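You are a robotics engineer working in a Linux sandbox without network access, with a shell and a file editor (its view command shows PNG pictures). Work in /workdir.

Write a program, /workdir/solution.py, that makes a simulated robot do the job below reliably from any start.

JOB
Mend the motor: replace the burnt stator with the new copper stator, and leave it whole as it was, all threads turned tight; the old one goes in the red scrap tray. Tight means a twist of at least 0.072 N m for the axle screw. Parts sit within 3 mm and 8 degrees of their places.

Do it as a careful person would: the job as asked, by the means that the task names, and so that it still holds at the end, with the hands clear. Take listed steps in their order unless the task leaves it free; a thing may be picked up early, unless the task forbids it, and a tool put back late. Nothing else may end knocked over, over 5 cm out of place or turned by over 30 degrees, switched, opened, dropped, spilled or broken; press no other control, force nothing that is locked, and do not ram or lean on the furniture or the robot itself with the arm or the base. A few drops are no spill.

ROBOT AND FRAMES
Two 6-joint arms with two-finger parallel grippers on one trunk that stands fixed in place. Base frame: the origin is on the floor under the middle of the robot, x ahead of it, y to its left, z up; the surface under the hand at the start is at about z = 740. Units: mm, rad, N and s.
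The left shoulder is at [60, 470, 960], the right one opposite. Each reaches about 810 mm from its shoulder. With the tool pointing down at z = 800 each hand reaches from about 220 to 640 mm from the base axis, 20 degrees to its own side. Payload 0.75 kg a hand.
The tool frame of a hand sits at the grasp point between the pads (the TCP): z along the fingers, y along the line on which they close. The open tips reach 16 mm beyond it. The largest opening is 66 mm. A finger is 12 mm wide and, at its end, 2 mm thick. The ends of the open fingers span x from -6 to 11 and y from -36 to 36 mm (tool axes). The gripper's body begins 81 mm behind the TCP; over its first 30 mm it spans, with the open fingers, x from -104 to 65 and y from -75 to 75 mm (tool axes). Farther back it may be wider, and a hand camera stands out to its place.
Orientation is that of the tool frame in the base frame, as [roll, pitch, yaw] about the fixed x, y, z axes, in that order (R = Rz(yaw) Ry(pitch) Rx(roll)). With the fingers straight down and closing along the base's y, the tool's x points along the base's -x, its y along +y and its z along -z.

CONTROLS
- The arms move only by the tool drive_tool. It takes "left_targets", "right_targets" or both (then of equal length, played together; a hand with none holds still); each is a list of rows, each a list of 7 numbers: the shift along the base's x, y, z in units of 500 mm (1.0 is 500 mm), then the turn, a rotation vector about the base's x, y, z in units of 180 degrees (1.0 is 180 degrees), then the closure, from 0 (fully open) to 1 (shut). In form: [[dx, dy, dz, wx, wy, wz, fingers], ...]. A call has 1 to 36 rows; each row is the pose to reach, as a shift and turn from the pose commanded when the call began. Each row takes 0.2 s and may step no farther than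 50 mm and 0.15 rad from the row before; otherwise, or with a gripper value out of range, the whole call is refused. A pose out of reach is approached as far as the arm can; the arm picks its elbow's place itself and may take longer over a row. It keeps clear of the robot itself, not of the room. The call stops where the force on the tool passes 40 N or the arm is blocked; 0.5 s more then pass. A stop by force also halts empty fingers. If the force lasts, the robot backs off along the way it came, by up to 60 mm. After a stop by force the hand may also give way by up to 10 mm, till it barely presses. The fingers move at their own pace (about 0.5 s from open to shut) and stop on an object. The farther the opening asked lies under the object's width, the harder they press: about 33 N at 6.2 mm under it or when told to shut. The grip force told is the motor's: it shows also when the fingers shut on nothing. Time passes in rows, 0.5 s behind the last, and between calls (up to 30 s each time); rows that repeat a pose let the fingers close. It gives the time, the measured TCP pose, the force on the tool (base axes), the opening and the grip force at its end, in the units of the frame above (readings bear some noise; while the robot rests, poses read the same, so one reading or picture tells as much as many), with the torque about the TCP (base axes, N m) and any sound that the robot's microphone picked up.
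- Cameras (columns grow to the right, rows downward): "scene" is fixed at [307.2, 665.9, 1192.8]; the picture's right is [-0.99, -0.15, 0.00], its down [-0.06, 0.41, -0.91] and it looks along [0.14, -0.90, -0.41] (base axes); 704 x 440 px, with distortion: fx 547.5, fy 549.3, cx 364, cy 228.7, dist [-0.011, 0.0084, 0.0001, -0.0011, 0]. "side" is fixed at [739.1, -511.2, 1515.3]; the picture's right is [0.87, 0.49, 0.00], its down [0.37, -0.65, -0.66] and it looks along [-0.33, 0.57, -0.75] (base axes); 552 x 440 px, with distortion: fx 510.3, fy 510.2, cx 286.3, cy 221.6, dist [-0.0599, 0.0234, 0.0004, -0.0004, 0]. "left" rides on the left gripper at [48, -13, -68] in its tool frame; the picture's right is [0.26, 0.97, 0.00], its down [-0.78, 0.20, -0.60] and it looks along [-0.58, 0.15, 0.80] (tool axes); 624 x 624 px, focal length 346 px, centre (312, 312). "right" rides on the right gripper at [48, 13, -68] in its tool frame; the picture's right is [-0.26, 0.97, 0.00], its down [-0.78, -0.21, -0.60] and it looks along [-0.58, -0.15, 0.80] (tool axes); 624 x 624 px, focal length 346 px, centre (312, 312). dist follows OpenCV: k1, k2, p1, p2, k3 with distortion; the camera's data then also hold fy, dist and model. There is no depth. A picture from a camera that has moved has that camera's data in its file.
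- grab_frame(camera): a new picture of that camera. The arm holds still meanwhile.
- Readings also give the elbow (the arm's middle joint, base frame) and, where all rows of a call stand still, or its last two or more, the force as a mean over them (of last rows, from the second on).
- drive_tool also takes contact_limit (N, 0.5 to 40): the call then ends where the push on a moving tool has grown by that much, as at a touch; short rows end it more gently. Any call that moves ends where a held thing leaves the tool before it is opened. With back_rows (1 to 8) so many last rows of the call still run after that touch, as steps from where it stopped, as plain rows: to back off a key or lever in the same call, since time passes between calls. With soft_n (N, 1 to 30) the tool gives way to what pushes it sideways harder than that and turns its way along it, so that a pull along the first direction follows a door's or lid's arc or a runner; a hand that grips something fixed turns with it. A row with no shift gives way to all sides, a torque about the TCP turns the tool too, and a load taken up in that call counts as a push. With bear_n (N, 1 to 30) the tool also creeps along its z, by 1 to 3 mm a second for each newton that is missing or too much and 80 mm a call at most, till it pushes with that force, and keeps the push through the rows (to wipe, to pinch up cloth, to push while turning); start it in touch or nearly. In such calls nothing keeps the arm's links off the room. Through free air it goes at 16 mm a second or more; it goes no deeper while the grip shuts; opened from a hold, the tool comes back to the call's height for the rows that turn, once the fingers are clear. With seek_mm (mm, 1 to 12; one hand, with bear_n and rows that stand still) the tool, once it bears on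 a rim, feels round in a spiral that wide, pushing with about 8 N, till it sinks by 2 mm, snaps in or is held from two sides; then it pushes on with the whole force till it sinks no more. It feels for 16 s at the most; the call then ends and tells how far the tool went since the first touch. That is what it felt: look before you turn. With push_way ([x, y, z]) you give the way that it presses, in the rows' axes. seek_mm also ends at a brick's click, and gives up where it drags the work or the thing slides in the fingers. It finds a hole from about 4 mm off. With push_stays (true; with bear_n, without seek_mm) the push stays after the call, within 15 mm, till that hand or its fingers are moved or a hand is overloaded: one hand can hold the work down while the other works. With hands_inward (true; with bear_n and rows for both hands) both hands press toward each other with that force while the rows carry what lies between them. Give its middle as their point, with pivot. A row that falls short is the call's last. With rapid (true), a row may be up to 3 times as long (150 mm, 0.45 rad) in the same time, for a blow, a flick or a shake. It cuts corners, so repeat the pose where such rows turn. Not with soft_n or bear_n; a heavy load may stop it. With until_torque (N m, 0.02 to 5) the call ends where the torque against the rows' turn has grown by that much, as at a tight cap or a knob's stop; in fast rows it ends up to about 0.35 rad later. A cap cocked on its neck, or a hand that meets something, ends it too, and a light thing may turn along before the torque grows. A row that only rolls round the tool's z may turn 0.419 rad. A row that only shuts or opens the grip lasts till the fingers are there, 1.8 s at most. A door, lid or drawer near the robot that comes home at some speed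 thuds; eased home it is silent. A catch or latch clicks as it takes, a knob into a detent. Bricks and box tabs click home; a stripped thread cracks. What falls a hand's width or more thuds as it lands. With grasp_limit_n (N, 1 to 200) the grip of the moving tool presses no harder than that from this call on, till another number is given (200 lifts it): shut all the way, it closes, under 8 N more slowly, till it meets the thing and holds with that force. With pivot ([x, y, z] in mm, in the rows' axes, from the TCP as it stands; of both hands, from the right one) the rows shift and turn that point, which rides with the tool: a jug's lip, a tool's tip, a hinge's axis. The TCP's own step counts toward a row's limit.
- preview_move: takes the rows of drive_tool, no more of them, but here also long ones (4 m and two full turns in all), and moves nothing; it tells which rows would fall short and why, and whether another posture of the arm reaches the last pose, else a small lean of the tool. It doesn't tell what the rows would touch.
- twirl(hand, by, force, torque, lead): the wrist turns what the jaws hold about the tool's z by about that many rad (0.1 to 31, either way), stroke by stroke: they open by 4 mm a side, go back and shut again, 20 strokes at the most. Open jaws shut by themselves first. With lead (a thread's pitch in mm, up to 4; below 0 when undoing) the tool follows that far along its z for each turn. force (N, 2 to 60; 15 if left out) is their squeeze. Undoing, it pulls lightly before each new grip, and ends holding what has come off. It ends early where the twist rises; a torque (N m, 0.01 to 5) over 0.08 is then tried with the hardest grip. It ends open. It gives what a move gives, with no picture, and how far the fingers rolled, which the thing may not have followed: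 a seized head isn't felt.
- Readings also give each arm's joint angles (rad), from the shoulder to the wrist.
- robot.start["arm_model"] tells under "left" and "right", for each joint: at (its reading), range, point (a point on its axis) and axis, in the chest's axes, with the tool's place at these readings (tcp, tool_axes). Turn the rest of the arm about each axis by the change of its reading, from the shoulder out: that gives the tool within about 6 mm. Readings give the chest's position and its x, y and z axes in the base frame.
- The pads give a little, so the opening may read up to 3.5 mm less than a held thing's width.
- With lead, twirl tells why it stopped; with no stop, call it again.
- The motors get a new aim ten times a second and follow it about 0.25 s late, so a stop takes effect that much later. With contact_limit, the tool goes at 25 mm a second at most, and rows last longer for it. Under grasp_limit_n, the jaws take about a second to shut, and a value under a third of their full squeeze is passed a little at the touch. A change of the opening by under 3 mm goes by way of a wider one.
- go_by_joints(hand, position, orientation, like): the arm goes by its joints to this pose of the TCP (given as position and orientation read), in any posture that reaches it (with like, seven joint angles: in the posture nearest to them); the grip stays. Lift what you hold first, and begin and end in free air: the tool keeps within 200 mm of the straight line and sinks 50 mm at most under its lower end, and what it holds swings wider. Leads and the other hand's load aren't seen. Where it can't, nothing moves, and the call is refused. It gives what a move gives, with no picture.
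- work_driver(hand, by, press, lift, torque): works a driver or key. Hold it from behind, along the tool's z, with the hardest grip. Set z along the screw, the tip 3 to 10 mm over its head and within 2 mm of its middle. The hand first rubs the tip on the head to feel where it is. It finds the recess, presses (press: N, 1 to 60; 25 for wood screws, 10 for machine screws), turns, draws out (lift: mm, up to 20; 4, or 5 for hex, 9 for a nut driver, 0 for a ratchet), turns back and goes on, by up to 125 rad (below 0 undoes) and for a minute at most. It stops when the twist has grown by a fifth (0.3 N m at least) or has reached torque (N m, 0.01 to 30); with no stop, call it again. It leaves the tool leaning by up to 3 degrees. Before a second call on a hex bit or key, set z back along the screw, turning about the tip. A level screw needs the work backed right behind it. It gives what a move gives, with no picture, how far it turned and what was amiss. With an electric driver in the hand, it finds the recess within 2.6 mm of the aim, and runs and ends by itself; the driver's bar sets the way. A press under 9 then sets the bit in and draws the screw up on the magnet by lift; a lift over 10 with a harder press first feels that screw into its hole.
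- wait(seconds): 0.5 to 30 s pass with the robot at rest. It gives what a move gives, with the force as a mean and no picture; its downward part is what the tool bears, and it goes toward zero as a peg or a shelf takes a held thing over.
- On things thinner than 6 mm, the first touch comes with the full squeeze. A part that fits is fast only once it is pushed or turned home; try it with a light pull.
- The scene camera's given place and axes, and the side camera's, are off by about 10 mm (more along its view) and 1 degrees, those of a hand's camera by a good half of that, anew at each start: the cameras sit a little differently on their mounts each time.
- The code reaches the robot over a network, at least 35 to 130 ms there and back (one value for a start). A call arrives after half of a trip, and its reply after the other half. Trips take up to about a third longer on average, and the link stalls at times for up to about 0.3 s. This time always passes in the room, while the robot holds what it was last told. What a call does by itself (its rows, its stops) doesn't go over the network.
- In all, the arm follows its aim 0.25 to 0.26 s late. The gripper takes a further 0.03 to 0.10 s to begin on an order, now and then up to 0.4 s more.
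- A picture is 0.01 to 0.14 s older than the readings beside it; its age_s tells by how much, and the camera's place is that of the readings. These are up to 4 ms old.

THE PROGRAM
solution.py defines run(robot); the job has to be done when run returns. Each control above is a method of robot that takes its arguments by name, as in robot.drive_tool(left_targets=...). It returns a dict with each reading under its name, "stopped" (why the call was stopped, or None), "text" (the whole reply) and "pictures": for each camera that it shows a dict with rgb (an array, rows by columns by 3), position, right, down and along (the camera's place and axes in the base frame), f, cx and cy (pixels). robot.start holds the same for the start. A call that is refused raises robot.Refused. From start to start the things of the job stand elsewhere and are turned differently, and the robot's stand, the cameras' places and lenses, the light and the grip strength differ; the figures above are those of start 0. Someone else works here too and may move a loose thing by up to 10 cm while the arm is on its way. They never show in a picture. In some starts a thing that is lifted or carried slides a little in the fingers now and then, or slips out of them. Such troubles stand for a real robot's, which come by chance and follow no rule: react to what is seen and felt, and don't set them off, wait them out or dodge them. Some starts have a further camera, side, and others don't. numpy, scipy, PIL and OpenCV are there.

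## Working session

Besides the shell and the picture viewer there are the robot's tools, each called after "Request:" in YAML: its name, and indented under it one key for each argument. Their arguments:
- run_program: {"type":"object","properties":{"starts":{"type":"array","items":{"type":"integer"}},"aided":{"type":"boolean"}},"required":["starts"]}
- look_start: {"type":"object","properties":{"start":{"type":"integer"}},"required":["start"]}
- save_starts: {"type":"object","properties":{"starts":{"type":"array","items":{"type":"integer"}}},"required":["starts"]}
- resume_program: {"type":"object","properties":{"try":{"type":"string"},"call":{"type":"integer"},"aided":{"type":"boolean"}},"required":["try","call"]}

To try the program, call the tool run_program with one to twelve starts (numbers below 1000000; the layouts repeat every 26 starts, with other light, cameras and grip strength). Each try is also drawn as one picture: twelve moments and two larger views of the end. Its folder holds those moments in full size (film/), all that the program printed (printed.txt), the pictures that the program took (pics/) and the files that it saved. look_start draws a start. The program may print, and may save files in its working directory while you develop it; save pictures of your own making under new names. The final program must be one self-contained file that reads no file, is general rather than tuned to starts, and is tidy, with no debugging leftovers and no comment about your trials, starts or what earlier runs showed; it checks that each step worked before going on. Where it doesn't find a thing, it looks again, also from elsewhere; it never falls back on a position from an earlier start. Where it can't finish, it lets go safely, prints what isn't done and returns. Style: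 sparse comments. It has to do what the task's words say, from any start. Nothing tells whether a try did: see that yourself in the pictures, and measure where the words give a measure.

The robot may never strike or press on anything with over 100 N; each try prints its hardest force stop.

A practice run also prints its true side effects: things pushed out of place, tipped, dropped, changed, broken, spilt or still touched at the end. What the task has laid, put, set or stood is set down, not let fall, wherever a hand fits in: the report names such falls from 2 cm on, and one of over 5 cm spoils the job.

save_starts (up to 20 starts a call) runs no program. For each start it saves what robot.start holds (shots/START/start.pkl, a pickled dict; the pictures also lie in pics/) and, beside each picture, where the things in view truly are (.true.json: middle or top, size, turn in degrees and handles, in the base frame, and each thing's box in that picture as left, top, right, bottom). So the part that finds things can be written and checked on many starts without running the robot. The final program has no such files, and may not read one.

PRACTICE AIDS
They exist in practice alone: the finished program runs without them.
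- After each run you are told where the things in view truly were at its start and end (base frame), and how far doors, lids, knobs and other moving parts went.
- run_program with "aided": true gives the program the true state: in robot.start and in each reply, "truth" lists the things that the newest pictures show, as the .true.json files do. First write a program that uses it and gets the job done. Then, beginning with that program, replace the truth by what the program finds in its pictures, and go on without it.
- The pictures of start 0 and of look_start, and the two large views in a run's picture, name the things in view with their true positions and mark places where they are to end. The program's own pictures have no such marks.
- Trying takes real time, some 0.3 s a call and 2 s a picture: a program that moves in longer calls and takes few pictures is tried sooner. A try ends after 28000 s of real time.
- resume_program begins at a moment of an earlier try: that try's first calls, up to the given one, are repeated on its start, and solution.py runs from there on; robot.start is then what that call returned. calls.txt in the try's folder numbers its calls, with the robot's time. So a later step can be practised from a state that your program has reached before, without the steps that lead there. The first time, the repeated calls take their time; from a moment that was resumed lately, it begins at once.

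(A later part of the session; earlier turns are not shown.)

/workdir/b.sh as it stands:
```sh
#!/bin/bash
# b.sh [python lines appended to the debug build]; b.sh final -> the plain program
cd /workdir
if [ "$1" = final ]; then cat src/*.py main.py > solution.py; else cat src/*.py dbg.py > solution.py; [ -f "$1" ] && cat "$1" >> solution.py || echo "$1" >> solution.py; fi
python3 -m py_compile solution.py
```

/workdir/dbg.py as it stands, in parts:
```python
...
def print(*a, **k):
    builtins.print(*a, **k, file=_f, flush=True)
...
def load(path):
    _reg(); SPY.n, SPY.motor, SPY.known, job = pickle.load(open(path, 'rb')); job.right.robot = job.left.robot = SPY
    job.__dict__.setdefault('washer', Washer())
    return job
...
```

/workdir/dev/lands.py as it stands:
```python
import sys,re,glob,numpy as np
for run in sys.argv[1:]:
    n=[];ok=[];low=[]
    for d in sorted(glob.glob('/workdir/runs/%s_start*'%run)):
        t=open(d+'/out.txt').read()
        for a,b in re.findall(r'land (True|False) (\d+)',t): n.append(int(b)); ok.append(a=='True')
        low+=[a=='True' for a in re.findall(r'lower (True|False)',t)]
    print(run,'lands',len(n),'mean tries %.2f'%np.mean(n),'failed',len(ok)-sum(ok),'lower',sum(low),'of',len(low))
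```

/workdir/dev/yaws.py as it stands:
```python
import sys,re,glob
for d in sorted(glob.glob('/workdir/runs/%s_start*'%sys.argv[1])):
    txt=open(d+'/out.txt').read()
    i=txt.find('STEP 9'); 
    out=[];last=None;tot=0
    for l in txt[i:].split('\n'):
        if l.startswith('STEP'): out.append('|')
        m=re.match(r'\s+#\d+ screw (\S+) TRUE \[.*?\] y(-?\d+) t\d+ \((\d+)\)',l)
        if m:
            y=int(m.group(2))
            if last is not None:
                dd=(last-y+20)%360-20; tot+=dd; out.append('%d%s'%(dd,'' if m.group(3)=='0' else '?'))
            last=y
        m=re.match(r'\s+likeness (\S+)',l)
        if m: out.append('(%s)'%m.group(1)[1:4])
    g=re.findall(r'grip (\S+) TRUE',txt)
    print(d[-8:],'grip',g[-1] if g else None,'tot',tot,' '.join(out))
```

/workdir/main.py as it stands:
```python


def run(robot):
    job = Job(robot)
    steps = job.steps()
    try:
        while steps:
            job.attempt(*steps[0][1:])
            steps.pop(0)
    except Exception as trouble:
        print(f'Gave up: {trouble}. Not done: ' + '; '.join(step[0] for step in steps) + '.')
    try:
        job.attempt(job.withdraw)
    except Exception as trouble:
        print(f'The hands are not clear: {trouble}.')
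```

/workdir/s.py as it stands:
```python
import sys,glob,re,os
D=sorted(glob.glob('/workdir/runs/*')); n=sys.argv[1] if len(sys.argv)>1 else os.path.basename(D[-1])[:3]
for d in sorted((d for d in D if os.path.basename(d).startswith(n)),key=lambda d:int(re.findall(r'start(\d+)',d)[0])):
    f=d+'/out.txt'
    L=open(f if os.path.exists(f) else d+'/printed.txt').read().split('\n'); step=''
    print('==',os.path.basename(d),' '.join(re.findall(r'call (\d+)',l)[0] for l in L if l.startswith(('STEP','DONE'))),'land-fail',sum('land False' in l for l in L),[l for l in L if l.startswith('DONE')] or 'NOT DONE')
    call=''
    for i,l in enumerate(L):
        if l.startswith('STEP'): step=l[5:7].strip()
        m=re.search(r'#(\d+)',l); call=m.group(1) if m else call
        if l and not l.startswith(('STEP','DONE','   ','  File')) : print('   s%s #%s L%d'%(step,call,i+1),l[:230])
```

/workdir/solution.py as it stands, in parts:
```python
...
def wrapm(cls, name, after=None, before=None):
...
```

Request:
run_program:
  starts: [283,285,286,287,288,289,290,291]
  aided: true

```text
start 283: the program ran to its end; ended at 793 s after 575 calls; force stops 0; side effects: none; picture: runs/077_start283/film.png
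truly, at the start (base frame, mm): copper stator middle [410.0, 202.0, 749.0], turned -146.0 degrees; rotor bell middle [515.0, -100.0, 792.0], turned -90.0 degrees; brass cup washer middle [515.0, -100.0, 812.0], turned -90.0 degrees; scrap top [359.0, 47.0, 744.0], turned -100.0 degrees; red scrap tray middle [359.0, 47.0, 756.0], turned -100.0 degrees; stator holder middle [530.0, 115.0, 749.0], turned -90.0 degrees
truly, at the end (base frame, mm): copper stator middle [515.0, -100.0, 784.0], turned 60.0 degrees; rotor bell middle [515.0, -99.0, 792.0], turned -90.0 degrees; brass cup washer middle [515.0, -100.0, 812.0], turned -103.0 degrees; burnt stator middle [359.0, 47.0, 752.0], turned -86.0 degrees; scrap top [359.0, 48.0, 744.0], turned -100.0 degrees; yellow screwdriver middle [571.0, -368.0, 824.0], turned -80.0 degrees; screwdriver holder middle [568.0, -348.0, 768.0], turned -80.0 degrees

start 285: the program ran to its end; ended at 587 s after 444 calls; force stops 0; side effects: none; picture: runs/077_start285/film.png
truly, at the start (base frame, mm): copper stator middle [606.0, -170.0, 749.0], turned 34.0 degrees; rotor bell middle [515.0, -200.0, 792.0], turned -90.0 degrees; brass cup washer middle [515.0, -200.0, 812.0], turned -90.0 degrees; axle screw middle [515.0, -200.0, 811.0], turned -90.0 degrees; burnt stator middle [515.0, -200.0, 784.0], turned -90.0 degrees; scrap top [370.0, -14.0, 744.0], turned -98.0 degrees; yellow screwdriver middle [405.0, -469.0, 824.0], turned -68.0 degrees; screwdriver holder middle [397.0, -450.0, 768.0], turned -68.0 degrees; red scrap tray middle [370.0, -14.0, 756.0], turned -98.0 degrees; stator holder middle [530.0, 15.0, 749.0], turned -90.0 degrees; motor leaflet middle [778.0, -229.0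, 873.0], turned -93.0 degrees
truly, at the end (base frame, mm): copper stator middle [515.0, -200.0, 784.0], turned 121.0 degrees; ball bearing middle [515.0, -200.0, 798.0], turned -85.0 degrees; rotor bell middle [515.0, -199.0, 792.0], turned -89.0 degrees; brass cup washer middle [515.0, -200.0, 812.0], turned -134.0 degrees; axle screw middle [515.0, -200.0, 811.0], turned -56.0 degrees; burnt stator middle [372.0, -12.0, 752.0], turned -90.0 degrees; scrap top [370.0, -14.0, 744.0], turned -98.0 degrees; yellow screwdriver middle [405.0, -469.0, 824.0], turned -68.0 degrees; screwdriver holder middle [397.0, -450.0, 768.0], turned -68.0 degrees

start 286: the program ran to its end; ended at 523 s after 374 calls; force stops 0; side effects: none; picture: runs/077_start286/film.png
truly, at the start (base frame, mm): copper stator middle [549.0, -199.0, 759.0], turned 110.0 degrees; ball bearing middle [515.0, -150.0, 798.0], turned -90.0 degrees; rotor bell middle [515.0, -150.0, 792.0], turned -90.0 degrees; brass cup washer middle [515.0, -150.0, 812.0], turned -90.0 degrees; axle screw middle [515.0, -150.0, 811.0], turned -90.0 degrees; burnt stator middle [515.0, -150.0, 784.0], turned -90.0 degrees; scrap top [397.0, 100.0, 744.0], turned -106.0 degrees; yellow screwdriver middle [385.0, -422.0, 824.0], turned -129.0 degrees; red scrap tray middle [397.0, 100.0, 756.0], turned -106.0 degrees; stator holder middle [530.0, 65.0, 749.0], turned -90.0 degrees; screwdriver holder middle [397.0, -406.0, 768.0], turned -129.0 degrees
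truly, at the end (base frame, mm): copper stator middle [515.0, -150.0, 784.0], turned -180.0 degrees; ball bearing middle [515.0, -150.0, 798.0], turned -86.0 degrees; rotor bell middle [516.0, -150.0, 792.0], turned -90.0 degrees; brass cup washer middle [515.0, -150.0, 812.0], turned -84.0 degrees; axle screw middle [515.0, -150.0, 811.0], turned -12.0 degrees; burnt stator middle [397.0, 83.0, 752.0], turned -58.0 degrees; scrap top [397.0, 100.0, 744.0], turned -106.0 degrees; yellow screwdriver middle [385.0, -422.0, 824.0], turned -129.0 degrees; screwdriver holder middle [397.0, -406.0, 768.0], turned -129.0 degrees; red scrap tray middle [397.0, 100.0, 756.0], turned -106.0 degrees

start 287: the program ran to its end; ended at 600 s after 424 calls; force stops 0; side effects: none; picture: runs/077_start287/film.png
truly, at the start (base frame, mm): copper stator middle [356.0, -189.0, 749.0], turned 160.0 degrees; ball bearing middle [465.0, -150.0, 798.0], turned -90.0 degrees; rotor bell middle [465.0, -150.0, 792.0], turned -90.0 degrees; brass cup washer middle [465.0, -150.0, 812.0], turned -90.0 degrees; axle screw middle [465.0, -150.0, 811.0], turned -90.0 degrees; burnt stator middle [465.0, -150.0, 784.0], turned -90.0 degrees; scrap top [340.0, 75.0, 744.0], turned -105.0 degrees; red scrap tray middle [340.0, 75.0, 756.0], turned -105.0 degrees; stator holder middle [480.0, 65.0, 749.0], turned -90.0 degrees; yellow screwdriver middle [381.0, -322.0, 824.0], turned -113.0 degrees; screwdriver holder middle [389.0, -303.0, 768.0], turned -113.0 degrees
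truly, at the end (base frame, mm): copper stator middle [465.0, -150.0, 784.0], turned 150.0 degrees; ball bearing middle [465.0, -150.0, 798.0], turned -90.0 degrees; rotor bell middle [465.0, -150.0, 792.0], turned -91.0 degrees; brass cup washer middle [466.0, -150.0, 812.0], turned 175.0 degrees; axle screw middle [465.0, -150.0, 811.0], turned 33.0 degrees; burnt stator middle [338.0, 65.0, 752.0], turned -87.0 degrees; scrap top [340.0, 75.0, 744.0], turned -105.0 degrees; yellow screwdriver middle [381.0, -322.0, 824.0], turned -113.0 degrees; screwdriver holder middle [389.0, -303.0, 768.0], turned -113.0 degrees; red scrap tray middle [340.0, 75.0, 756.0], turned -105.0 degrees

start 288: the program ran to its end; ended at 613 s after 449 calls; force stops 0; side effects: none; picture: runs/077_start288/film.png
truly, at the start (base frame, mm): copper stator middle [527.0, -3.0, 754.0], turned 79.0 degrees; ball bearing middle [465.0, -50.0, 798.0], turned -90.0 degrees; rotor bell middle [465.0, -50.0, 792.0], turned -90.0 degrees; brass cup washer middle [465.0, -50.0, 812.0], turned -90.0 degrees; axle screw middle [465.0, -50.0, 811.0], turned -90.0 degrees; burnt stator middle [465.0, -50.0, 784.0], turned -90.0 degrees; scrap top [350.0, 138.0, 744.0], turned -114.0 degrees; yellow screwdriver middle [415.0, -273.0, 824.0], turned -61.0 degrees; screwdriver holder middle [405.0, -256.0, 768.0], turned -61.0 degrees; red scrap tray middle [350.0, 138.0, 756.0], turned -114.0 degrees; stator holder middle [480.0, 165.0, 749.0], turned -90.0 degrees; motor leaflet middle [730.0, -150.0, 873.0], turned -102.0 degrees
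truly, at the end (base frame, mm): copper stator middle [465.0, -50.0, 784.0], turned 60.0 degrees; ball bearing middle [465.0, -50.0, 798.0], turned -88.0 degrees; rotor bell middle [465.0, -49.0, 792.0], turned -90.0 degrees; brass cup washer middle [465.0, -50.0, 812.0], turned -114.0 degrees; burnt stator middle [343.0, 127.0, 752.0], turned -91.0 degrees; scrap top [350.0, 138.0, 744.0], turned -114.0 degrees; yellow screwdriver middle [415.0, -273.0, 824.0], turned -61.0 degrees; screwdriver holder middle [405.0, -256.0, 768.0], turned -61.0 degrees; red scrap tray middle [350.0, 138.0, 756.0], turned -114.0 degrees; stator holder middle [480.0, 165.0, 749.0], turned -90.0 degrees

start 289: the program ran to its end; ended at 482 s after 354 calls; force stops 0; side effects: none; picture: runs/077_start289/film.png
truly, at the start (base frame, mm): copper stator middle [378.0, -125.0, 759.0], turned 11.0 degrees; ball bearing middle [415.0, -150.0, 798.0], turned -90.0 degrees; rotor bell middle [415.0, -150.0, 792.0], turned -90.0 degrees; brass cup washer middle [415.0, -150.0, 812.0], turned -90.0 degrees; axle screw middle [415.0, -150.0, 811.0], turned -90.0 degrees; burnt stator middle [415.0, -150.0, 784.0], turned -90.0 degrees; scrap top [321.0, -13.0, 744.0], turned -86.0 degrees; yellow screwdriver middle [366.0, -374.0, 824.0], turned -128.0 degrees; red scrap tray middle [321.0, -13.0, 756.0], turned -86.0 degrees; stator holder middle [430.0, 65.0, 749.0], turned -90.0 degrees; screwdriver holder middle [379.0, -358.0, 768.0], turned -128.0 degrees; motor leaflet middle [674.0, -211.0, 873.0], turned -97.0 degrees
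truly, at the end (base frame, mm): copper stator middle [415.0, -150.0, 784.0], turned 60.0 degrees; ball bearing middle [415.0, -150.0, 798.0], turned -90.0 degrees; rotor bell middle [415.0, -149.0, 792.0], turned -90.0 degrees; brass cup washer middle [415.0, -149.0, 812.0], turned -91.0 degrees; axle screw middle [415.0, -150.0, 811.0], turned -39.0 degrees; burnt stator middle [321.0, -12.0, 752.0], turned -89.0 degrees; scrap top [321.0, -13.0, 744.0], turned -86.0 degrees; yellow screwdriver middle [366.0, -374.0, 824.0], turned -128.0 degrees; screwdriver holder middle [379.0, -358.0, 768.0], turned -128.0 degrees

start 290: the program ran to its end; ended at 512 s after 380 calls; force stops 0; side effects: none; picture: runs/077_start290/film.png
truly, at the start (base frame, mm): copper stator middle [389.0, -235.0, 749.0], turned -105.0 degrees; ball bearing middle [515.0, -200.0, 798.0], turned -90.0 degrees; rotor bell middle [515.0, -200.0, 792.0], turned -90.0 degrees; brass cup washer middle [515.0, -200.0, 812.0], turned -90.0 degrees; axle screw middle [515.0, -200.0, 811.0], turned -90.0 degrees; burnt stator middle [515.0, -200.0, 784.0], turned -90.0 degrees; scrap top [396.0, 90.0, 744.0], turned -111.0 degrees; yellow screwdriver middle [495.0, -416.0, 824.0], turned -123.0 degrees; screwdriver holder middle [506.0, -399.0, 768.0], turned -123.0 degrees; red scrap tray middle [396.0, 90.0, 756.0], turned -111.0 degrees; stator holder middle [530.0, 15.0, 749.0], turned -90.0 degrees; motor leaflet middle [760.0, -281.0, 873.0], turned -74.0 degrees
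truly, at the end (base frame, mm): copper stator middle [515.0, -200.0, 784.0], turned -120.0 degrees; ball bearing middle [515.0, -200.0, 798.0], turned -91.0 degrees; rotor bell middle [516.0, -200.0, 792.0], turned -90.0 degrees; brass cup washer middle [515.0, -200.0, 812.0], turned -91.0 degrees; axle screw middle [515.0, -200.0, 811.0], turned -13.0 degrees; burnt stator middle [392.0, 75.0, 752.0], turned -90.0 degrees; scrap top [396.0, 90.0, 744.0], turned -111.0 degrees; yellow screwdriver middle [495.0, -416.0, 824.0], turned -123.0 degrees; screwdriver holder middle [506.0, -399.0, 768.0], turned -123.0 degrees; red scrap tray middle [396.0, 90.0, 756.0], turned -111.0 degrees

start 291: the program ran to its end; ended at 577 s after 429 calls; force stops 0; side effects: none; picture: runs/077_start291/film.png
truly, at the start (base frame, mm): copper stator middle [475.0, -102.0, 759.0], turned -109.0 degrees; ball bearing middle [515.0, -100.0, 798.0], turned -90.0 degrees; rotor bell middle [515.0, -100.0, 792.0], turned -90.0 degrees; brass cup washer middle [515.0, -100.0, 812.0], turned -90.0 degrees; axle screw middle [515.0, -100.0, 811.0], turned -90.0 degrees; burnt stator middle [515.0, -100.0, 784.0], turned -90.0 degrees; scrap top [381.0, 55.0, 744.0], turned -81.0 degrees; yellow screwdriver middle [440.0, -221.0, 824.0], turned -54.0 degrees; screwdriver holder middle [428.0, -205.0, 768.0], turned -54.0 degrees; red scrap tray middle [381.0, 55.0, 756.0], turned -81.0 degrees; stator holder middle [530.0, 115.0, 749.0], turned -90.0 degrees
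truly, at the end (base frame, mm): copper stator middle [515.0, -100.0, 784.0], turned -90.0 degrees; ball bearing middle [515.0, -100.0, 798.0], turned -85.0 degrees; rotor bell middle [515.0, -100.0, 792.0], turned -90.0 degrees; brass cup washer middle [515.0, -100.0, 812.0], turned 164.0 degrees; axle screw middle [515.0, -100.0, 811.0], turned -47.0 degrees; burnt stator middle [385.0, 48.0, 752.0], turned -85.0 degrees; scrap top [381.0, 55.0, 744.0], turned -81.0 degrees; yellow screwdriver middle [440.0, -221.0, 824.0], turned -54.0 degrees; screwdriver holder middle [428.0, -205.0, 768.0], turned -54.0 degrees; red scrap tray middle [381.0, 55.0, 756.0], turned -81.0 degrees
```

```bash
cd /workdir; python3 s.py 077; python3 dev/lands.py 077; python3 dev/yaws.py 077; awk '/STEP 5/,/STEP 6/' runs/077_start283/out.txt | grep "release\|land" | cut -c1-200; for s in 283 288; do grep " screw .*TRUE" runs/077_start$s/out.txt | tail -1; done
```

```text
== 077_start283 0 34 37 151 173 198 228 320 360 402 504 571 575 land-fail 14 ['DONE call 575, 793 s, real 1029 s, cpu 33 s, 213 MB']
   s2 #62 L47   #62 92s drive_tool {} stopped in row 15 (right hand): the held thing left the tool; the commanded pose is now the measured one []
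== 077_start285 0 34 37 88 112 135 162 213 246 289 372 440 444 land-fail 1 ['DONE call 444, 587 s, real 849 s, cpu 33 s, 224 MB']
   s3 #102 L96   #102 168s drive_tool {} stopped in row 3 (right hand): the held thing left the tool; the commanded pose is now the measured one []
   s3 #102 L97 the rotor bell slipped out of the fingers; trying again
   s3 #102 L98   HUNT rotor bell [-119.1    -6.03   66.68]
   s9 #363 L332   #363 485s drive_tool {} stopped in row 15 (right hand): the held thing left the tool; the commanded pose is now the measured one []
== 077_start286 0 34 37 98 121 145 168 203 231 257 319 370 374 land-fail 0 ['DONE call 374, 523 s, real 741 s, cpu 28 s, 217 MB']
== 077_start287 0 34 37 98 119 146 173 207 242 272 341 420 424 land-fail 2 ['DONE call 424, 600 s, real 820 s, cpu 28 s, 218 MB']
== 077_start288 0 34 37 92 113 135 183 237 283 307 393 444 449 land-fail 2 ['DONE call 449, 613 s, real 842 s, cpu 30 s, 220 MB']
   s5 #149 L132   #149 220s drive_tool {} stopped in row 7 (right hand): the held thing left the tool; the commanded pose is now the measured one []
   s5 #149 L133 the burnt stator slipped out of the fingers; trying again
   s5 #149 L134   HUNT burnt stator [-0.45 -0.24 87.24]
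   s9 #385 L348   #385 528s drive_tool {} stopped in row 15 (right hand): the held thing left the tool; the commanded pose is now the measured one []
== 077_start289 0 34 37 92 114 135 158 189 215 241 302 350 354 land-fail 0 ['DONE call 354, 482 s, real 680 s, cpu 30 s, 224 MB']
== 077_start290 0 34 37 86 109 132 156 190 216 245 321 376 380 land-fail 0 ['DONE call 380, 512 s, real 697 s, cpu 27 s, 219 MB']
== 077_start291 0 35 39 112 135 159 190 226 255 284 360 424 429 land-fail 1 ['DONE call 429, 577 s, real 821 s, cpu 30 s, 220 MB']
   s10 #365 L325   #365 496s drive_tool {} stopped in row 1 (right hand): the held thing left the tool; the commanded pose is now the measured one []
077 lands 311 mean tries 2.39 failed 20 lower 24 of 26
start283 grip 25.8 tot 2200 | 314 313 312 0 313 314 300 0 303 | 0 20 (.73) 0 5 (.94) 0 5 (.92) 1 (.97) |
start285 grip 32.5 tot 2209 | 308 315 312 315 314 315 105 | 0 131 (.33) 77 (.63) 12 (.71) 1 (.87) 2 (.90) 1 (.95) 1 (.89) |
start286 grip 27.8 tot 2204 | 312 311 316 312 314 317 291 | 0 4 (.81) 21 (.73) 6 (.89) 0 (.94) |
start287 grip 22.2 tot 2187 | 307 313 312 311 313 -1 310 298 | 0 19 (.69) 0 1 (.89) 1 (.93) 0 1 (.96) 2 (.95) |
start288 grip 21.5 tot 2189 | 315 311 312 314 0 314 311 218 | 0 91 (.83) 2 (.89) 0 (.89) 1 (.92) |
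start289 grip 33.1 tot 2214 | 316 313 315 316 314 315 283 | 0 36 (.42) 5 (.94) 0 (.94) 1 (.94) 0 (.93) |
start290 grip 32.8 tot 2213 | 316 311 314 316 313 315 293 | 0 26 (.51) 2 (.89) 5 (.90) 2 (.93) 0 (.91) |
start291 grip 27.2 tot 2201 | 312 312 0 312 0 315 313 314 295 | 0 20 (.45) 0 1 (.94) 2 (.93) 4 (.90) 1 (.90) |
      land True 1 at [ 1.75  1.01 69.24] miss [ 0.68 -1.07  0.72] [ 0.1 -0.1 -0.1] sag [  1. -19. -11.  -0.   4.  -0.]
      land True 6 at [ 1.75  1.01 45.24] miss [1.38 0.49 1.35] [0.1 0.  0. ] sag [  1. -20. -11.  -2.   2.   2.]
      land True 2 at [-152.42  147.97   25.36] miss [0.42 1.96 2.27] [ 0.4 -0.  -0.1] sag [ -0. -18. -19.  -0.   5.  -1.]
    #224 release at [-155.18  147.89   10.75] F [-2.2, -3.3, 9.2]
    #571 screw 0.61 TRUE [ 0.  0. 61.] y-112 t0 (0) TRUE [ 0.  0. 62.] y-103 t0 (0)
    #444 screw -0.44 TRUE [ 0.  0. 61.] y-10 t0 (0) TRUE [ 0.  0. 62.] y-114 t0 (0)
```

```bash
cd /workdir; cat > dev/lands2.py <<'E'
import sys,re,glob,pickle,numpy as np
np.set_printoptions(precision=1,suppress=True,linewidth=200)
PLAY=np.array([2.5,14,6,4,5,4])/1000
for run in sys.argv[1:]:
    allm=[]
    for d in sorted(glob.glob('/workdir/runs/%s_start*'%run)):
        try: T=pickle.load(open(d+'/trace.pkl','rb'))
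        except Exception: continue
        m=[]
        for t in T:
            if t['by']=='land' and t['hand']=='right' and len(t['aims'])>=5:
                h=np.sign(t['aims'][-1]-t['aims'][-2]); goal=t['aims'][-1]-t['sag']-h*PLAY
                m.append((t['q']-goal)*1000)
        m=np.array(m); allm.append(np.median(np.abs(m),0))
        print(d[-12:],len(m),'median |miss| mrad',allm[-1])
    print(run,np.mean(allm,0))
E
python3 dev/lands2.py 074 076 077
```

```text
074_start262 85 median |miss| mrad [1.  3.4 6.  1.2 4.3 2.4]
074_start263 71 median |miss| mrad [1.2 2.1 2.9 1.6 3.3 2.7]
074_start264 50 median |miss| mrad [1.1 1.5 2.4 1.8 2.9 2.3]
074_start265 113 median |miss| mrad [0.9 3.2 6.1 1.3 3.9 2. ]
074_start266 66 median |miss| mrad [0.8 2.2 4.4 1.8 3.2 2.1]
074_start267 39 median |miss| mrad [0.9 1.8 3.2 1.7 3.8 2. ]
074_start268 82 median |miss| mrad [1.  3.1 7.5 1.8 5.2 2.4]
074_start269 42 median |miss| mrad [0.7 1.6 2.6 1.2 2.8 2.6]
074 [1.  2.4 4.4 1.5 3.7 2.3]
076_start274 59 median |miss| mrad [1.  1.9 2.8 1.1 2.8 2.6]
076_start278 63 median |miss| mrad [1.  2.  3.3 1.6 3.  1.9]
076_start279 51 median |miss| mrad [1.  1.8 2.7 1.4 2.6 2.1]
076_start280 71 median |miss| mrad [1.2 2.1 3.  2.  4.1 2.6]
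076_start281 96 median |miss| mrad [1.1 2.9 6.8 1.5 4.8 2.1]
076_start282 67 median |miss| mrad [0.9 2.  3.6 1.6 3.6 2. ]
076_start283 96 median |miss| mrad [1.1 4.3 8.7 1.4 5.2 1.5]
076_start284 164 median |miss| mrad [1.1 3.8 7.7 1.7 5.  2.5]
076 [1.  2.6 4.8 1.5 3.9 2.2]
077_start283 200 median |miss| mrad [1.3 3.8 6.9 1.2 4.6 1.8]
077_start285 81 median |miss| mrad [1.3 2.3 3.6 2.  2.9 2. ]
077_start286 69 median |miss| mrad [0.9 2.7 4.3 1.3 2.5 2.1]
077_start287 101 median |miss| mrad [1.3 2.3 4.3 1.5 2.8 2.2]
077_start288 92 median |miss| mrad [0.8 3.1 6.7 1.4 4.1 2.1]
077_start289 44 median |miss| mrad [0.8 1.6 2.1 1.9 3.1 1.9]
077_start290 66 median |miss| mrad [1.2 2.8 3.9 1.4 2.9 2.3]
077_start291 78 median |miss| mrad [0.9 4.1 5.3 1.3 3.6 2. ]
077 [1.1 2.9 4.6 1.5 3.3 2. ]
```

```bash
cd /workdir; cat > dev/x_slid.py <<'E'
MAX_CALLS=1000
def _slid(self, r, n, arm, m):
    if arm.load is self.burnt: arm.held[1][2] -= 10; print('    BELIEF SHIFTED')
wrapm(Hands, 'lift', _slid)
E
./b.sh dev/x_slid.py; tail -5 solution.py
```

```text
    finally: pickle.dump(LOG, open('log.pkl', 'wb')); pickle.dump(TRACE, open('trace.pkl', 'wb'))
MAX_CALLS=1000
def _slid(self, r, n, arm, m):
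    if arm.load is self.burnt: arm.held[1][2] -= 10; print('    BELIEF SHIFTED')
wrapm(Hands, 'lift', _slid)
```

Request:
run_program:
  starts: [292,293,294,295,296,297,298,299]
  aided: true

```text
start 292: the program ran to its end; ended at 242 s after 166 calls; force stops 0; side effects: lm burnt is still touched; picture: runs/078_start292/film.png
truly, at the start (base frame, mm): copper stator middle [540.0, -235.0, 749.0], turned 57.0 degrees; rotor bell middle [515.0, -100.0, 792.0], turned -90.0 degrees; brass cup washer middle [515.0, -100.0, 812.0], turned -90.0 degrees; axle screw middle [515.0, -100.0, 811.0], turned -90.0 degrees; scrap top [412.0, 165.0, 744.0], turned -80.0 degrees; red scrap tray middle [412.0, 165.0, 756.0], turned -80.0 degrees; stator holder middle [530.0, 115.0, 749.0], turned -90.0 degrees; yellow screwdriver middle [605.0, -389.0, 824.0], turned -66.0 degrees; screwdriver holder middle [597.0, -371.0, 768.0], turned -66.0 degrees
truly, at the end (base frame, mm): copper stator middle [540.0, -235.0, 749.0], turned 57.0 degrees; ball bearing middle [412.0, -19.0, 745.0], turned -89.0 degrees; rotor bell middle [399.0, -103.0, 756.0], turned -90.0 degrees; brass cup washer middle [400.0, -104.0, 776.0], turned -87.0 degrees; axle screw middle [400.0, -104.0, 774.0], turned 31.0 degrees; burnt stator middle [512.0, -102.0, 911.0], turned -88.0 degrees; scrap top [412.0, 165.0, 744.0], turned -80.0 degrees; motor leaflet middle [773.0, -152.0, 873.0], turned -89.0 degrees; stator holder middle [530.0, 115.0, 749.0], turned -90.0 degrees; yellow screwdriver middle [605.0, -389.0, 824.0], turned -66.0 degrees; red scrap tray middle [412.0, 165.0, 756.0], turned -80.0 degrees; screwdriver holder middle [597.0, -371.0, 768.0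], turned -66.0 degrees

start 293: the program ran to its end; ended at 499 s after 359 calls; force stops 0; side effects: none; picture: runs/078_start293/film.png
truly, at the start (base frame, mm): copper stator middle [399.0, -210.0, 749.0], turned 122.0 degrees; ball bearing middle [465.0, -150.0, 798.0], turned -90.0 degrees; rotor bell middle [465.0, -150.0, 792.0], turned -90.0 degrees; brass cup washer middle [465.0, -150.0, 812.0], turned -90.0 degrees; axle screw middle [465.0, -150.0, 811.0], turned -90.0 degrees; burnt stator middle [465.0, -150.0, 784.0], turned -90.0 degrees; scrap top [364.0, 79.0, 744.0], turned -71.0 degrees; yellow screwdriver middle [532.0, -371.0, 824.0], turned -72.0 degrees; red scrap tray middle [364.0, 79.0, 756.0], turned -71.0 degrees; stator holder middle [480.0, 65.0, 749.0], turned -90.0 degrees; screwdriver holder middle [526.0, -352.0, 768.0], turned -72.0 degrees; motor leaflet middle [724.0, -210.0, 873.0], turned -80.0 degrees
truly, at the end (base frame, mm): copper stator middle [465.0, -150.0, 784.0], turned 120.0 degrees; ball bearing middle [465.0, -150.0, 798.0], turned -105.0 degrees; rotor bell middle [464.0, -150.0, 792.0], turned -90.0 degrees; brass cup washer middle [465.0, -150.0, 812.0], turned -90.0 degrees; axle screw middle [465.0, -150.0, 811.0], turned -25.0 degrees; burnt stator middle [359.0, 71.0, 752.0], turned -87.0 degrees; scrap top [364.0, 79.0, 744.0], turned -71.0 degrees; yellow screwdriver middle [532.0, -371.0, 824.0], turned -72.0 degrees; screwdriver holder middle [526.0, -352.0, 768.0], turned -72.0 degrees; red scrap tray middle [364.0, 79.0, 756.0], turned -71.0 degrees

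start 294: the program ran to its end; ended at 518 s after 370 calls; force stops 0; side effects: none; picture: runs/078_start294/film.png
truly, at the start (base frame, mm): copper stator middle [567.0, -31.0, 755.0], turned 7.0 degrees; ball bearing middle [565.0, -200.0, 798.0], turned -90.0 degrees; rotor bell middle [565.0, -200.0, 792.0], turned -90.0 degrees; brass cup washer middle [565.0, -200.0, 812.0], turned -90.0 degrees; axle screw middle [565.0, -200.0, 811.0], turned -90.0 degrees; burnt stator middle [565.0, -200.0, 784.0], turned -90.0 degrees; scrap top [450.0, -39.0, 744.0], turned -104.0 degrees; yellow screwdriver middle [576.0, -375.0, 824.0], turned -91.0 degrees; screwdriver holder middle [576.0, -355.0, 768.0], turned -91.0 degrees; red scrap tray middle [450.0, -39.0, 756.0], turned -104.0 degrees; stator holder middle [587.0, 19.0, 749.0], turned -79.0 degrees
truly, at the end (base frame, mm): copper stator middle [565.0, -200.0, 784.0], turned 30.0 degrees; rotor bell middle [565.0, -200.0, 792.0], turned -90.0 degrees; brass cup washer middle [565.0, -200.0, 812.0], turned -91.0 degrees; axle screw middle [565.0, -200.0, 811.0], turned 6.0 degrees; burnt stator middle [453.0, -34.0, 752.0], turned -85.0 degrees; scrap top [450.0, -39.0, 744.0], turned -104.0 degrees; yellow screwdriver middle [576.0, -375.0, 824.0], turned -91.0 degrees; screwdriver holder middle [576.0, -355.0, 768.0], turned -91.0 degrees

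start 295: the program ran to its end; ended at 501 s after 359 calls; force stops 0; side effects: none; picture: runs/078_start295/film.png
truly, at the start (base frame, mm): copper stator middle [328.0, -88.0, 749.0], turned -114.0 degrees; ball bearing middle [465.0, -100.0, 798.0], turned -90.0 degrees; rotor bell middle [465.0, -100.0, 792.0], turned -90.0 degrees; brass cup washer middle [465.0, -100.0, 812.0], turned -90.0 degrees; axle screw middle [465.0, -100.0, 811.0], turned -90.0 degrees; burnt stator middle [465.0, -100.0, 784.0], turned -90.0 degrees; scrap top [318.0, 120.0, 744.0], turned -87.0 degrees; yellow screwdriver middle [461.0, -319.0, 824.0], turned -90.0 degrees; red scrap tray middle [318.0, 120.0, 756.0], turned -87.0 degrees; stator holder middle [480.0, 115.0, 749.0], turned -90.0 degrees; screwdriver holder middle [461.0, -299.0, 768.0], turned -90.0 degrees
truly, at the end (base frame, mm): copper stator middle [465.0, -100.0, 784.0], turned -120.0 degrees; rotor bell middle [465.0, -100.0, 792.0], turned -90.0 degrees; brass cup washer middle [465.0, -100.0, 812.0], turned -90.0 degrees; axle screw middle [465.0, -100.0, 811.0], turned -13.0 degrees; burnt stator middle [327.0, 124.0, 752.0], turned -53.0 degrees; scrap top [319.0, 121.0, 744.0], turned -87.0 degrees; yellow screwdriver middle [461.0, -319.0, 824.0], turned -90.0 degrees; screwdriver holder middle [461.0, -299.0, 768.0], turned -90.0 degrees; red scrap tray middle [319.0, 121.0, 756.0], turned -87.0 degrees; stator holder middle [480.0, 115.0, 749.0], turned -90.0 degrees

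start 296: the program ran to its end; ended at 578 s after 419 calls; force stops 0; side effects: none; picture: runs/078_start296/film.png
truly, at the start (base frame, mm): copper stator middle [590.0, -126.0, 749.0], turned 10.0 degrees; ball bearing middle [465.0, -100.0, 798.0], turned -90.0 degrees; rotor bell middle [465.0, -100.0, 792.0], turned -90.0 degrees; brass cup washer middle [465.0, -100.0, 812.0], turned -90.0 degrees; axle screw middle [465.0, -100.0, 811.0], turned -90.0 degrees; burnt stator middle [465.0, -100.0, 784.0], turned -90.0 degrees; scrap top [347.0, 217.0, 744.0], turned -57.0 degrees; red scrap tray middle [347.0, 217.0, 756.0], turned -57.0 degrees; yellow screwdriver middle [370.0, -292.0, 824.0], turned -80.0 degrees; stator holder middle [480.0, 115.0, 749.0], turned -90.0 degrees; screwdriver holder middle [366.0, -273.0, 768.0], turned -80.0 degrees
truly, at the end (base frame, mm): copper stator middle [465.0, -99.0, 784.0], turned -30.0 degrees; rotor bell middle [465.0, -100.0, 792.0], turned -90.0 degrees; brass cup washer middle [465.0, -100.0, 812.0], turned -90.0 degrees; axle screw middle [465.0, -100.0, 811.0], turned -137.0 degrees; burnt stator middle [347.0, 221.0, 752.0], turned -61.0 degrees; scrap top [347.0, 217.0, 744.0], turned -57.0 degrees; yellow screwdriver middle [370.0, -292.0, 824.0], turned -80.0 degrees; screwdriver holder middle [366.0, -273.0, 768.0], turned -80.0 degrees; red scrap tray middle [347.0, 217.0, 756.0], turned -57.0 degrees; stator holder middle [480.0, 115.0, 749.0], turned -90.0 degrees

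start 297: the program ran to its end; ended at 495 s after 369 calls; force stops 0; side effects: none; picture: runs/078_start297/film.png
truly, at the start (base frame, mm): copper stator middle [588.0, -191.0, 749.0], turned 131.0 degrees; ball bearing middle [515.0, -150.0, 798.0], turned -90.0 degrees; rotor bell middle [515.0, -150.0, 792.0], turned -90.0 degrees; brass cup washer middle [515.0, -150.0, 812.0], turned -90.0 degrees; axle screw middle [515.0, -150.0, 811.0], turned -90.0 degrees; burnt stator middle [515.0, -150.0, 784.0], turned -90.0 degrees; scrap top [364.0, 58.0, 744.0], turned -101.0 degrees; yellow screwdriver middle [435.0, -307.0, 824.0], turned -54.0 degrees; red scrap tray middle [364.0, 58.0, 756.0], turned -101.0 degrees; screwdriver holder middle [424.0, -291.0, 768.0], turned -54.0 degrees; stator holder middle [530.0, 65.0, 749.0], turned -90.0 degrees
truly, at the end (base frame, mm): copper stator middle [515.0, -150.0, 784.0], turned 150.0 degrees; ball bearing middle [515.0, -150.0, 798.0], turned -90.0 degrees; rotor bell middle [514.0, -150.0, 792.0], turned -90.0 degrees; brass cup washer middle [515.0, -150.0, 812.0], turned 165.0 degrees; axle screw middle [515.0, -150.0, 811.0], turned -15.0 degrees; burnt stator middle [361.0, 48.0, 752.0], turned -88.0 degrees; scrap top [364.0, 58.0, 744.0], turned -101.0 degrees; yellow screwdriver middle [435.0, -307.0, 824.0], turned -54.0 degrees; screwdriver holder middle [424.0, -291.0, 768.0], turned -54.0 degrees; red scrap tray middle [364.0, 58.0, 756.0], turned -101.0 degrees

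start 298: the program ran to its end; ended at 503 s after 377 calls; force stops 0; side effects: none; picture: runs/078_start298/film.png
truly, at the start (base frame, mm): copper stator middle [403.0, -77.0, 754.0], turned 91.0 degrees; ball bearing middle [465.0, -100.0, 798.0], turned -90.0 degrees; rotor bell middle [465.0, -100.0, 792.0], turned -90.0 degrees; brass cup washer middle [465.0, -100.0, 812.0], turned -90.0 degrees; axle screw middle [465.0, -100.0, 811.0], turned -90.0 degrees; burnt stator middle [465.0, -100.0, 784.0], turned -90.0 degrees; scrap top [335.0, 96.0, 744.0], turned -77.0 degrees; red scrap tray middle [335.0, 96.0, 756.0], turned -77.0 degrees; stator holder middle [480.0, 115.0, 749.0], turned -90.0 degrees; yellow screwdriver middle [558.0, -278.0, 824.0], turned -82.0 degrees; screwdriver holder middle [555.0, -258.0, 768.0], turned -82.0 degrees
truly, at the end (base frame, mm): copper stator middle [465.0, -100.0, 784.0], turned 90.0 degrees; ball bearing middle [465.0, -100.0, 798.0], turned -91.0 degrees; rotor bell middle [465.0, -99.0, 792.0], turned -90.0 degrees; brass cup washer middle [466.0, -100.0, 812.0], turned -88.0 degrees; axle screw middle [465.0, -100.0, 811.0], turned 0.0 degrees; burnt stator middle [334.0, 86.0, 752.0], turned -89.0 degrees; scrap top [335.0, 96.0, 744.0], turned -77.0 degrees; yellow screwdriver middle [558.0, -278.0, 824.0], turned -82.0 degrees; screwdriver holder middle [555.0, -258.0, 768.0], turned -82.0 degrees; red scrap tray middle [335.0, 96.0, 756.0], turned -77.0 degrees; stator holder middle [480.0, 115.0, 749.0], turned -90.0 degrees

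start 299: the program ran to its end; ended at 597 s after 432 calls; force stops 0; side effects: none; picture: runs/078_start299/film.png
truly, at the start (base frame, mm): copper stator middle [364.0, -11.0, 749.0], turned -157.0 degrees; ball bearing middle [465.0, -100.0, 798.0], turned -90.0 degrees; rotor bell middle [465.0, -100.0, 792.0], turned -90.0 degrees; brass cup washer middle [465.0, -100.0, 812.0], turned -90.0 degrees; axle screw middle [465.0, -100.0, 811.0], turned -90.0 degrees; burnt stator middle [465.0, -100.0, 784.0], turned -90.0 degrees; scrap top [348.0, 138.0, 744.0], turned -56.0 degrees; yellow screwdriver middle [340.0, -339.0, 824.0], turned -110.0 degrees; red scrap tray middle [348.0, 138.0, 756.0], turned -56.0 degrees; stator holder middle [480.0, 115.0, 749.0], turned -90.0 degrees; screwdriver holder middle [347.0, -320.0, 768.0], turned -110.0 degrees; motor leaflet middle [707.0, -120.0, 873.0], turned -71.0 degrees
truly, at the end (base frame, mm): copper stator middle [465.0, -100.0, 784.0], turned -150.0 degrees; ball bearing middle [465.0, -100.0, 798.0], turned -104.0 degrees; rotor bell middle [465.0, -100.0, 792.0], turned -91.0 degrees; brass cup washer middle [465.0, -100.0, 812.0], turned -162.0 degrees; axle screw middle [465.0, -100.0, 811.0], turned -12.0 degrees; burnt stator middle [350.0, 112.0, 752.0], turned -55.0 degrees; scrap top [348.0, 134.0, 744.0], turned -55.0 degrees; yellow screwdriver middle [340.0, -339.0, 824.0], turned -110.0 degrees; screwdriver holder middle [347.0, -320.0, 768.0], turned -110.0 degrees; red scrap tray middle [348.0, 134.0, 756.0], turned -55.0 degrees; stator holder middle [480.0, 115.0, 749.0], turned -90.0 degrees
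```

```bash
cd /workdir; python3 s.py 078; python3 dev/yaws.py 078; awk '/STEP 5/,0' runs/078_start292/out.txt | cut -c1-200 | head -70; grep -h things runs/078_start292/out.txt;  for r in 074_start266 071_start266; do awk '/STEP 5/,/STEP 6/' runs/$r/out.txt | grep -v shift | cut -c1-200 | head -20; done
```

```text
== 078_start292 0 34 37 102 125 152 land-fail 0 NOT DONE
   s5 #161 L141 no place to put the burnt stator; trying again
   s5 #161 L144 no place to put the burnt stator; trying again
   s5 #161 L147 no place to put the burnt stator; trying again
   s5 #161 L150 no place to put the burnt stator; trying again
   s5 #161 L153 no place to put the burnt stator; trying again
   s5 #161 L156 Traceback (most recent call last):
   s5 #161 L167 <run_path>.Trouble: no place to put the burnt stator
== 078_start293 0 34 37 90 111 133 157 189 216 239 307 355 359 land-fail 0 ['DONE call 359, 499 s, real 795 s, cpu 30 s, 219 MB']
== 078_start294 0 34 37 92 113 136 160 214 239 265 327 366 370 land-fail 0 ['DONE call 370, 518 s, real 835 s, cpu 31 s, 214 MB']
   s6 #176 L161   #176 259s drive_tool {} stopped in row 3 (right hand): the held thing left the tool; the commanded pose is now the measured one []
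   s6 #176 L162 the copper stator slipped out of the fingers; trying again
   s6 #176 L163   HUNT copper stator [-19.51 153.62  57.61]
== 078_start295 0 34 37 90 111 132 155 188 213 237 298 355 359 land-fail 0 ['DONE call 359, 501 s, real 813 s, cpu 28 s, 213 MB']
== 078_start296 0 34 37 82 103 126 168 217 249 281 366 415 419 land-fail 1 ['DONE call 419, 578 s, real 886 s, cpu 34 s, 215 MB']
== 078_start297 0 35 39 91 113 134 157 196 222 248 311 365 369 land-fail 0 ['DONE call 369, 495 s, real 762 s, cpu 27 s, 218 MB']
== 078_start298 0 34 37 90 112 137 159 193 220 252 319 373 377 land-fail 1 ['DONE call 377, 503 s, real 776 s, cpu 28 s, 214 MB']
== 078_start299 0 34 37 95 117 140 183 212 238 289 367 428 432 land-fail 1 ['DONE call 432, 597 s, real 968 s, cpu 30 s, 218 MB']
   s5 #152 L137 the burnt stator slipped out of the fingers; trying again
   s5 #152 L138   HUNT burnt stator [-1.06 -0.03 72.11]
   s8 #250 L242   #250 341s drive_tool {} stopped in row 4 (right hand): the held thing left the tool; the commanded pose is now the measured one []
   s8 #250 L243 the rotor bell slipped out of the fingers; trying again
   s8 #250 L244   HUNT rotor bell [-114.71  -50.16  109.58]
start292 grip 32.3 tot 0 
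start293 grip 24.7 tot 2197 | 315 314 316 316 315 318 274 | 0 17 (.62) 6 (.80) 1 (.79) 2 (.82) 3 (.93) |
start294 grip 22.8 tot 2182 | 314 310 313 311 315 314 291 | 0 4 (.86) 4 (.90) 3 (.91) 3 (.88) |
start295 grip 31.1 tot 2209 | 312 313 312 314 314 313 297 | 0 23 (.32) 8 (.85) 1 (.95) 0 2 (.88) 0 (.87) |
start296 grip 26.9 tot 2189 | 313 312 314 310 313 310 300 | 0 10 (.61) 5 (.81) 1 (.90) 0 (.93) 1 (.89) |
start297 grip 30.2 tot 2197 | 314 313 315 314 313 314 288 | 0 18 (.68) 3 (.90) 1 (.91) 2 (.91) 2 (.95) |
start298 grip 32.9 tot 2198 | 309 311 315 308 315 314 303 | 0 9 (.81) 0 7 (.85) 5 (.91) 2 (.93) |
start299 grip 32.9 tot 2204 | 305 311 314 309 315 314 307 | 0 25 (.49) 0 (.89) 3 (.92) 1 (.93) 0 (.91) |
STEP 5 put the burnt stator in the tray: call 152, 223 s, real 335 s
    grasp right burnt stator [0.3  0.52 0.08]
    #155 travel right 2 [ 2.  1. 90.] yaw 30 lean 4 miss [-1. -4.  1.]
      shift [ 0.17 -0.14 -0.  ]
      land True 1 at [ 1.94  1.12 69.2 ] miss [-0.88 -0.82 -0.95] [-0.   0.1 -0.2] sag [  0. -20. -13.  -1.   4.  -2.]
      shift [ 0.01 -0.07  0.  ]
      land True 1 at [ 1.94  1.12 45.2 ] miss [-0.29 -0.33 -0.5 ] [-0.1  0.1 -0. ] sag [  0. -20. -13.  -1.   3.  -2.]
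      shift [0.42 0.01 0.  ]
    #161 gripped [ 0.92  0.86 43.08] w 40.1
    lifted [ 0.25  0.58 84.75] w 40.1 held [1.3  0.   0.99]
    BELIEF SHIFTED
    spot right inf None
    spot right inf None
no place to put the burnt stator; trying again
    spot right inf None
    spot right inf None
no place to put the burnt stator; trying again
    spot right inf None
    spot right inf None
no place to put the burnt stator; trying again
    spot right inf None
    spot right inf None
no place to put the burnt stator; trying again
    spot right inf None
    spot right inf None
no place to put the burnt stator; trying again
    spot right inf None
    spot right inf None
Traceback (most recent call last):
  File "solution.py", line 1839, in run
    job.attempt(*step)
    ~~~~~~~~~~~^^^^^^^
  File "solution.py", line 1707, in attempt
    return step(*args)
  File "solution.py", line 1597, in scrap
    self.park(arm, self.left if arm is self.right else self.right)
    ~~~~~~~~~^^^^^^^^^^^^^^^^^^^^^^^^^^^^^^^^^^^^^^^^^^^^^^^^^^^^^
  File "solution.py", line 1383, in park
    raise Trouble(f'no place to put the {part.name}')
<run_path>.Trouble: no place to put the burnt stator

   things [-99.71 269.71  16.06] [  22.19 -135.69    9.99] driver [  91.04 -288.14  142.  ] heading 29.999999999999996 lean 0.08 True True
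STEP 5 put the burnt stator in the tray: call 134, 205 s, real 276 s
    grasp right burnt stator [0.33 0.52 0.08]
    #138 travel right 3 [ 2.  1. 90.] yaw 30 lean 5 miss [-1.  1. -0.]
      land True 1 at [ 1.87  1.08 69.21] miss [-0.92 -0.66 -1.6 ] [-0.4  0.2 -0. ] sag [ -1. -24.  -5.   2.  -3.  -1.]
      land True 1 at [ 1.87  1.08 45.21] miss [0.32 0.13 1.21] [ 0.2 -0.2  0.1] sag [ -1. -22.  -8.   2.  -0.  -1.]
    #144 gripped [ 2.01  1.68 46.13] w 39.6
    lifted [ 0.53  0.3  86.69] w 39.6 held [2.94 0.   3.89]
    spot right inf None
    spot right 1.07 [-164.  140.  -10.]
    #150 travel right 3 [-162.  141.   51.] yaw 30 lean 5 miss [-1. -0. -2.]
      land True 2 at [-161.76  141.28   21.13] miss [0.73 0.63 0.43] [ 0.1 -0.1  0.1] sag [  0. -24.  -9.  -0.   0.  -0.]
    #154 release at [-163.35  140.08    6.26] F [-1.4, -1.9, 9.9]
      #158 fit burnt stator m0.99 s0.83 n60 [-163.98  140.65    7.22] d [-0.92  0.26  0.22] [-0.1 -0. ] y8.6 TRUE [-163.  141.   -1.] y-90 t0 (0)
    grasp left burnt stator [0.02 5.24 0.  ]
    #160 travel right 1 [-212. -303.  273.] yaw -0 lean 0 miss [-3.  0.  5.]
    #161 travel left 2 [-162.  138.   55.] yaw -51 lean 0 miss [-2.  2. -0.]
      #162 fit burnt stator m1.00 s0.57 n41 [-163.78  140.92    7.22] d [ 0.19  0.26 -0.01] [-0.  -0.2] y2.4 TRUE [-163.  141.   -1.] y-90 t0 (0)
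      land True 1 at [-162.17  138.39   34.22] miss [-0.22  0.41 -0.18] [-0.1 -0.1 -0. ] sag [  0. -20. -11.   0.   5.   0.]
      #164 fit burnt stator m1.00 s0.60 n43 [-163.76  140.47    7.26] d [ 0.02 -0.45  0.04] [-0.3 -0.1] y3.2 TRUE [-163.  141.   -1.] y-90 t0 (0)
      land True 1 at [-162.12  137.96   10.26] miss [-0.22 -0.15  0.64] [-0.1 -0.  -0.1] sag [ -0. -19. -12.  -0.   5.   1.]
STEP 5 put the burnt stator in the tray: call 149, 243 s, real 318 s
    grasp right burnt stator [0.35 0.52 0.09]
    #153 travel right 3 [ 2.  1. 90.] yaw 30 lean 5 miss [-0.  0.  0.]
      land True 1 at [ 1.83  1.06 69.22] miss [ 0.63 -0.04  0.43] [0.2 0.1 0. ] sag [  1. -23.  -5.  -2.  -0.   2.]
      land True 3 at [ 1.83  1.06 45.22] miss [-0.4  -0.31  0.27] [ 0.2  0.1 -0.2] sag [  1. -23.  -6.  -2.  -1.   3.]
    #161 gripped [ 1.16  1.22 44.88] w 40.0
    lifted [-0.45  0.21 85.75] w 40.0 held [1.86 0.   2.72]
    spot right inf None
    spot right 1.18 [-164.  140.  -10.]
    #167 travel right 3 [-163.  141.   50.] yaw 30 lean 5 miss [-1. -1. -1.]
      land True 1 at [-162.6   140.8    19.88] miss [-0.03 -0.87 -0.74] [ 0.1  0.3 -0.1] sag [  2. -21. -11.  -4.   3.   2.]
    #170 release at [-163.18  140.37    6.51] F [-7.8, -14.1, 8.9]
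      #174 fit burnt stator m1.00 s0.78 n56 [-164.35  140.01    6.99] d [-1.18 -0.45 -0.01] [-0.   0.1] y2.4 TRUE [-163.  140.   -1.] y-89 t0 (0)
    grasp left burnt stator [0.01 5.24 0.  ]
    #176 travel right 1 [-212. -303.  272.] yaw -0 lean 0 miss [-3. -0.  6.]
    #177 travel left 2 [-163.  137.   55.] yaw -58 lean 0 miss [-0.  2.  0.]
      #178 fit burnt stator m1.00 s0.62 n45 [-162.71  140.47    6.98] d [ 1.63  0.46 -0.01] [0.1 0.1] y6.7 TRUE [-163.  140.   -1.] y-89 t0 (0)
      land True 1 at [-160.92  138.07   33.98] miss [ 0.15 -0.52  1.51] [-0.2  0.  -0. ] sag [  1. -20.  -7.  -2.   1.   2.]
      #180 fit burnt stator m0.99 s0.65 n47 [-163.88  139.91    6.96] d [-1.16 -0.56 -0.02] [-0.2  0. ] y12.9 TRUE [-163.  140.   -1.] y-89 t0 (0)
      land True 2 at [-161.84  137.71    9.96] miss [-0.25  0.82  0.06] [-0.   0.2 -0. ] sag [  0. -21.  -7.  -2.  -1.   1.]
```

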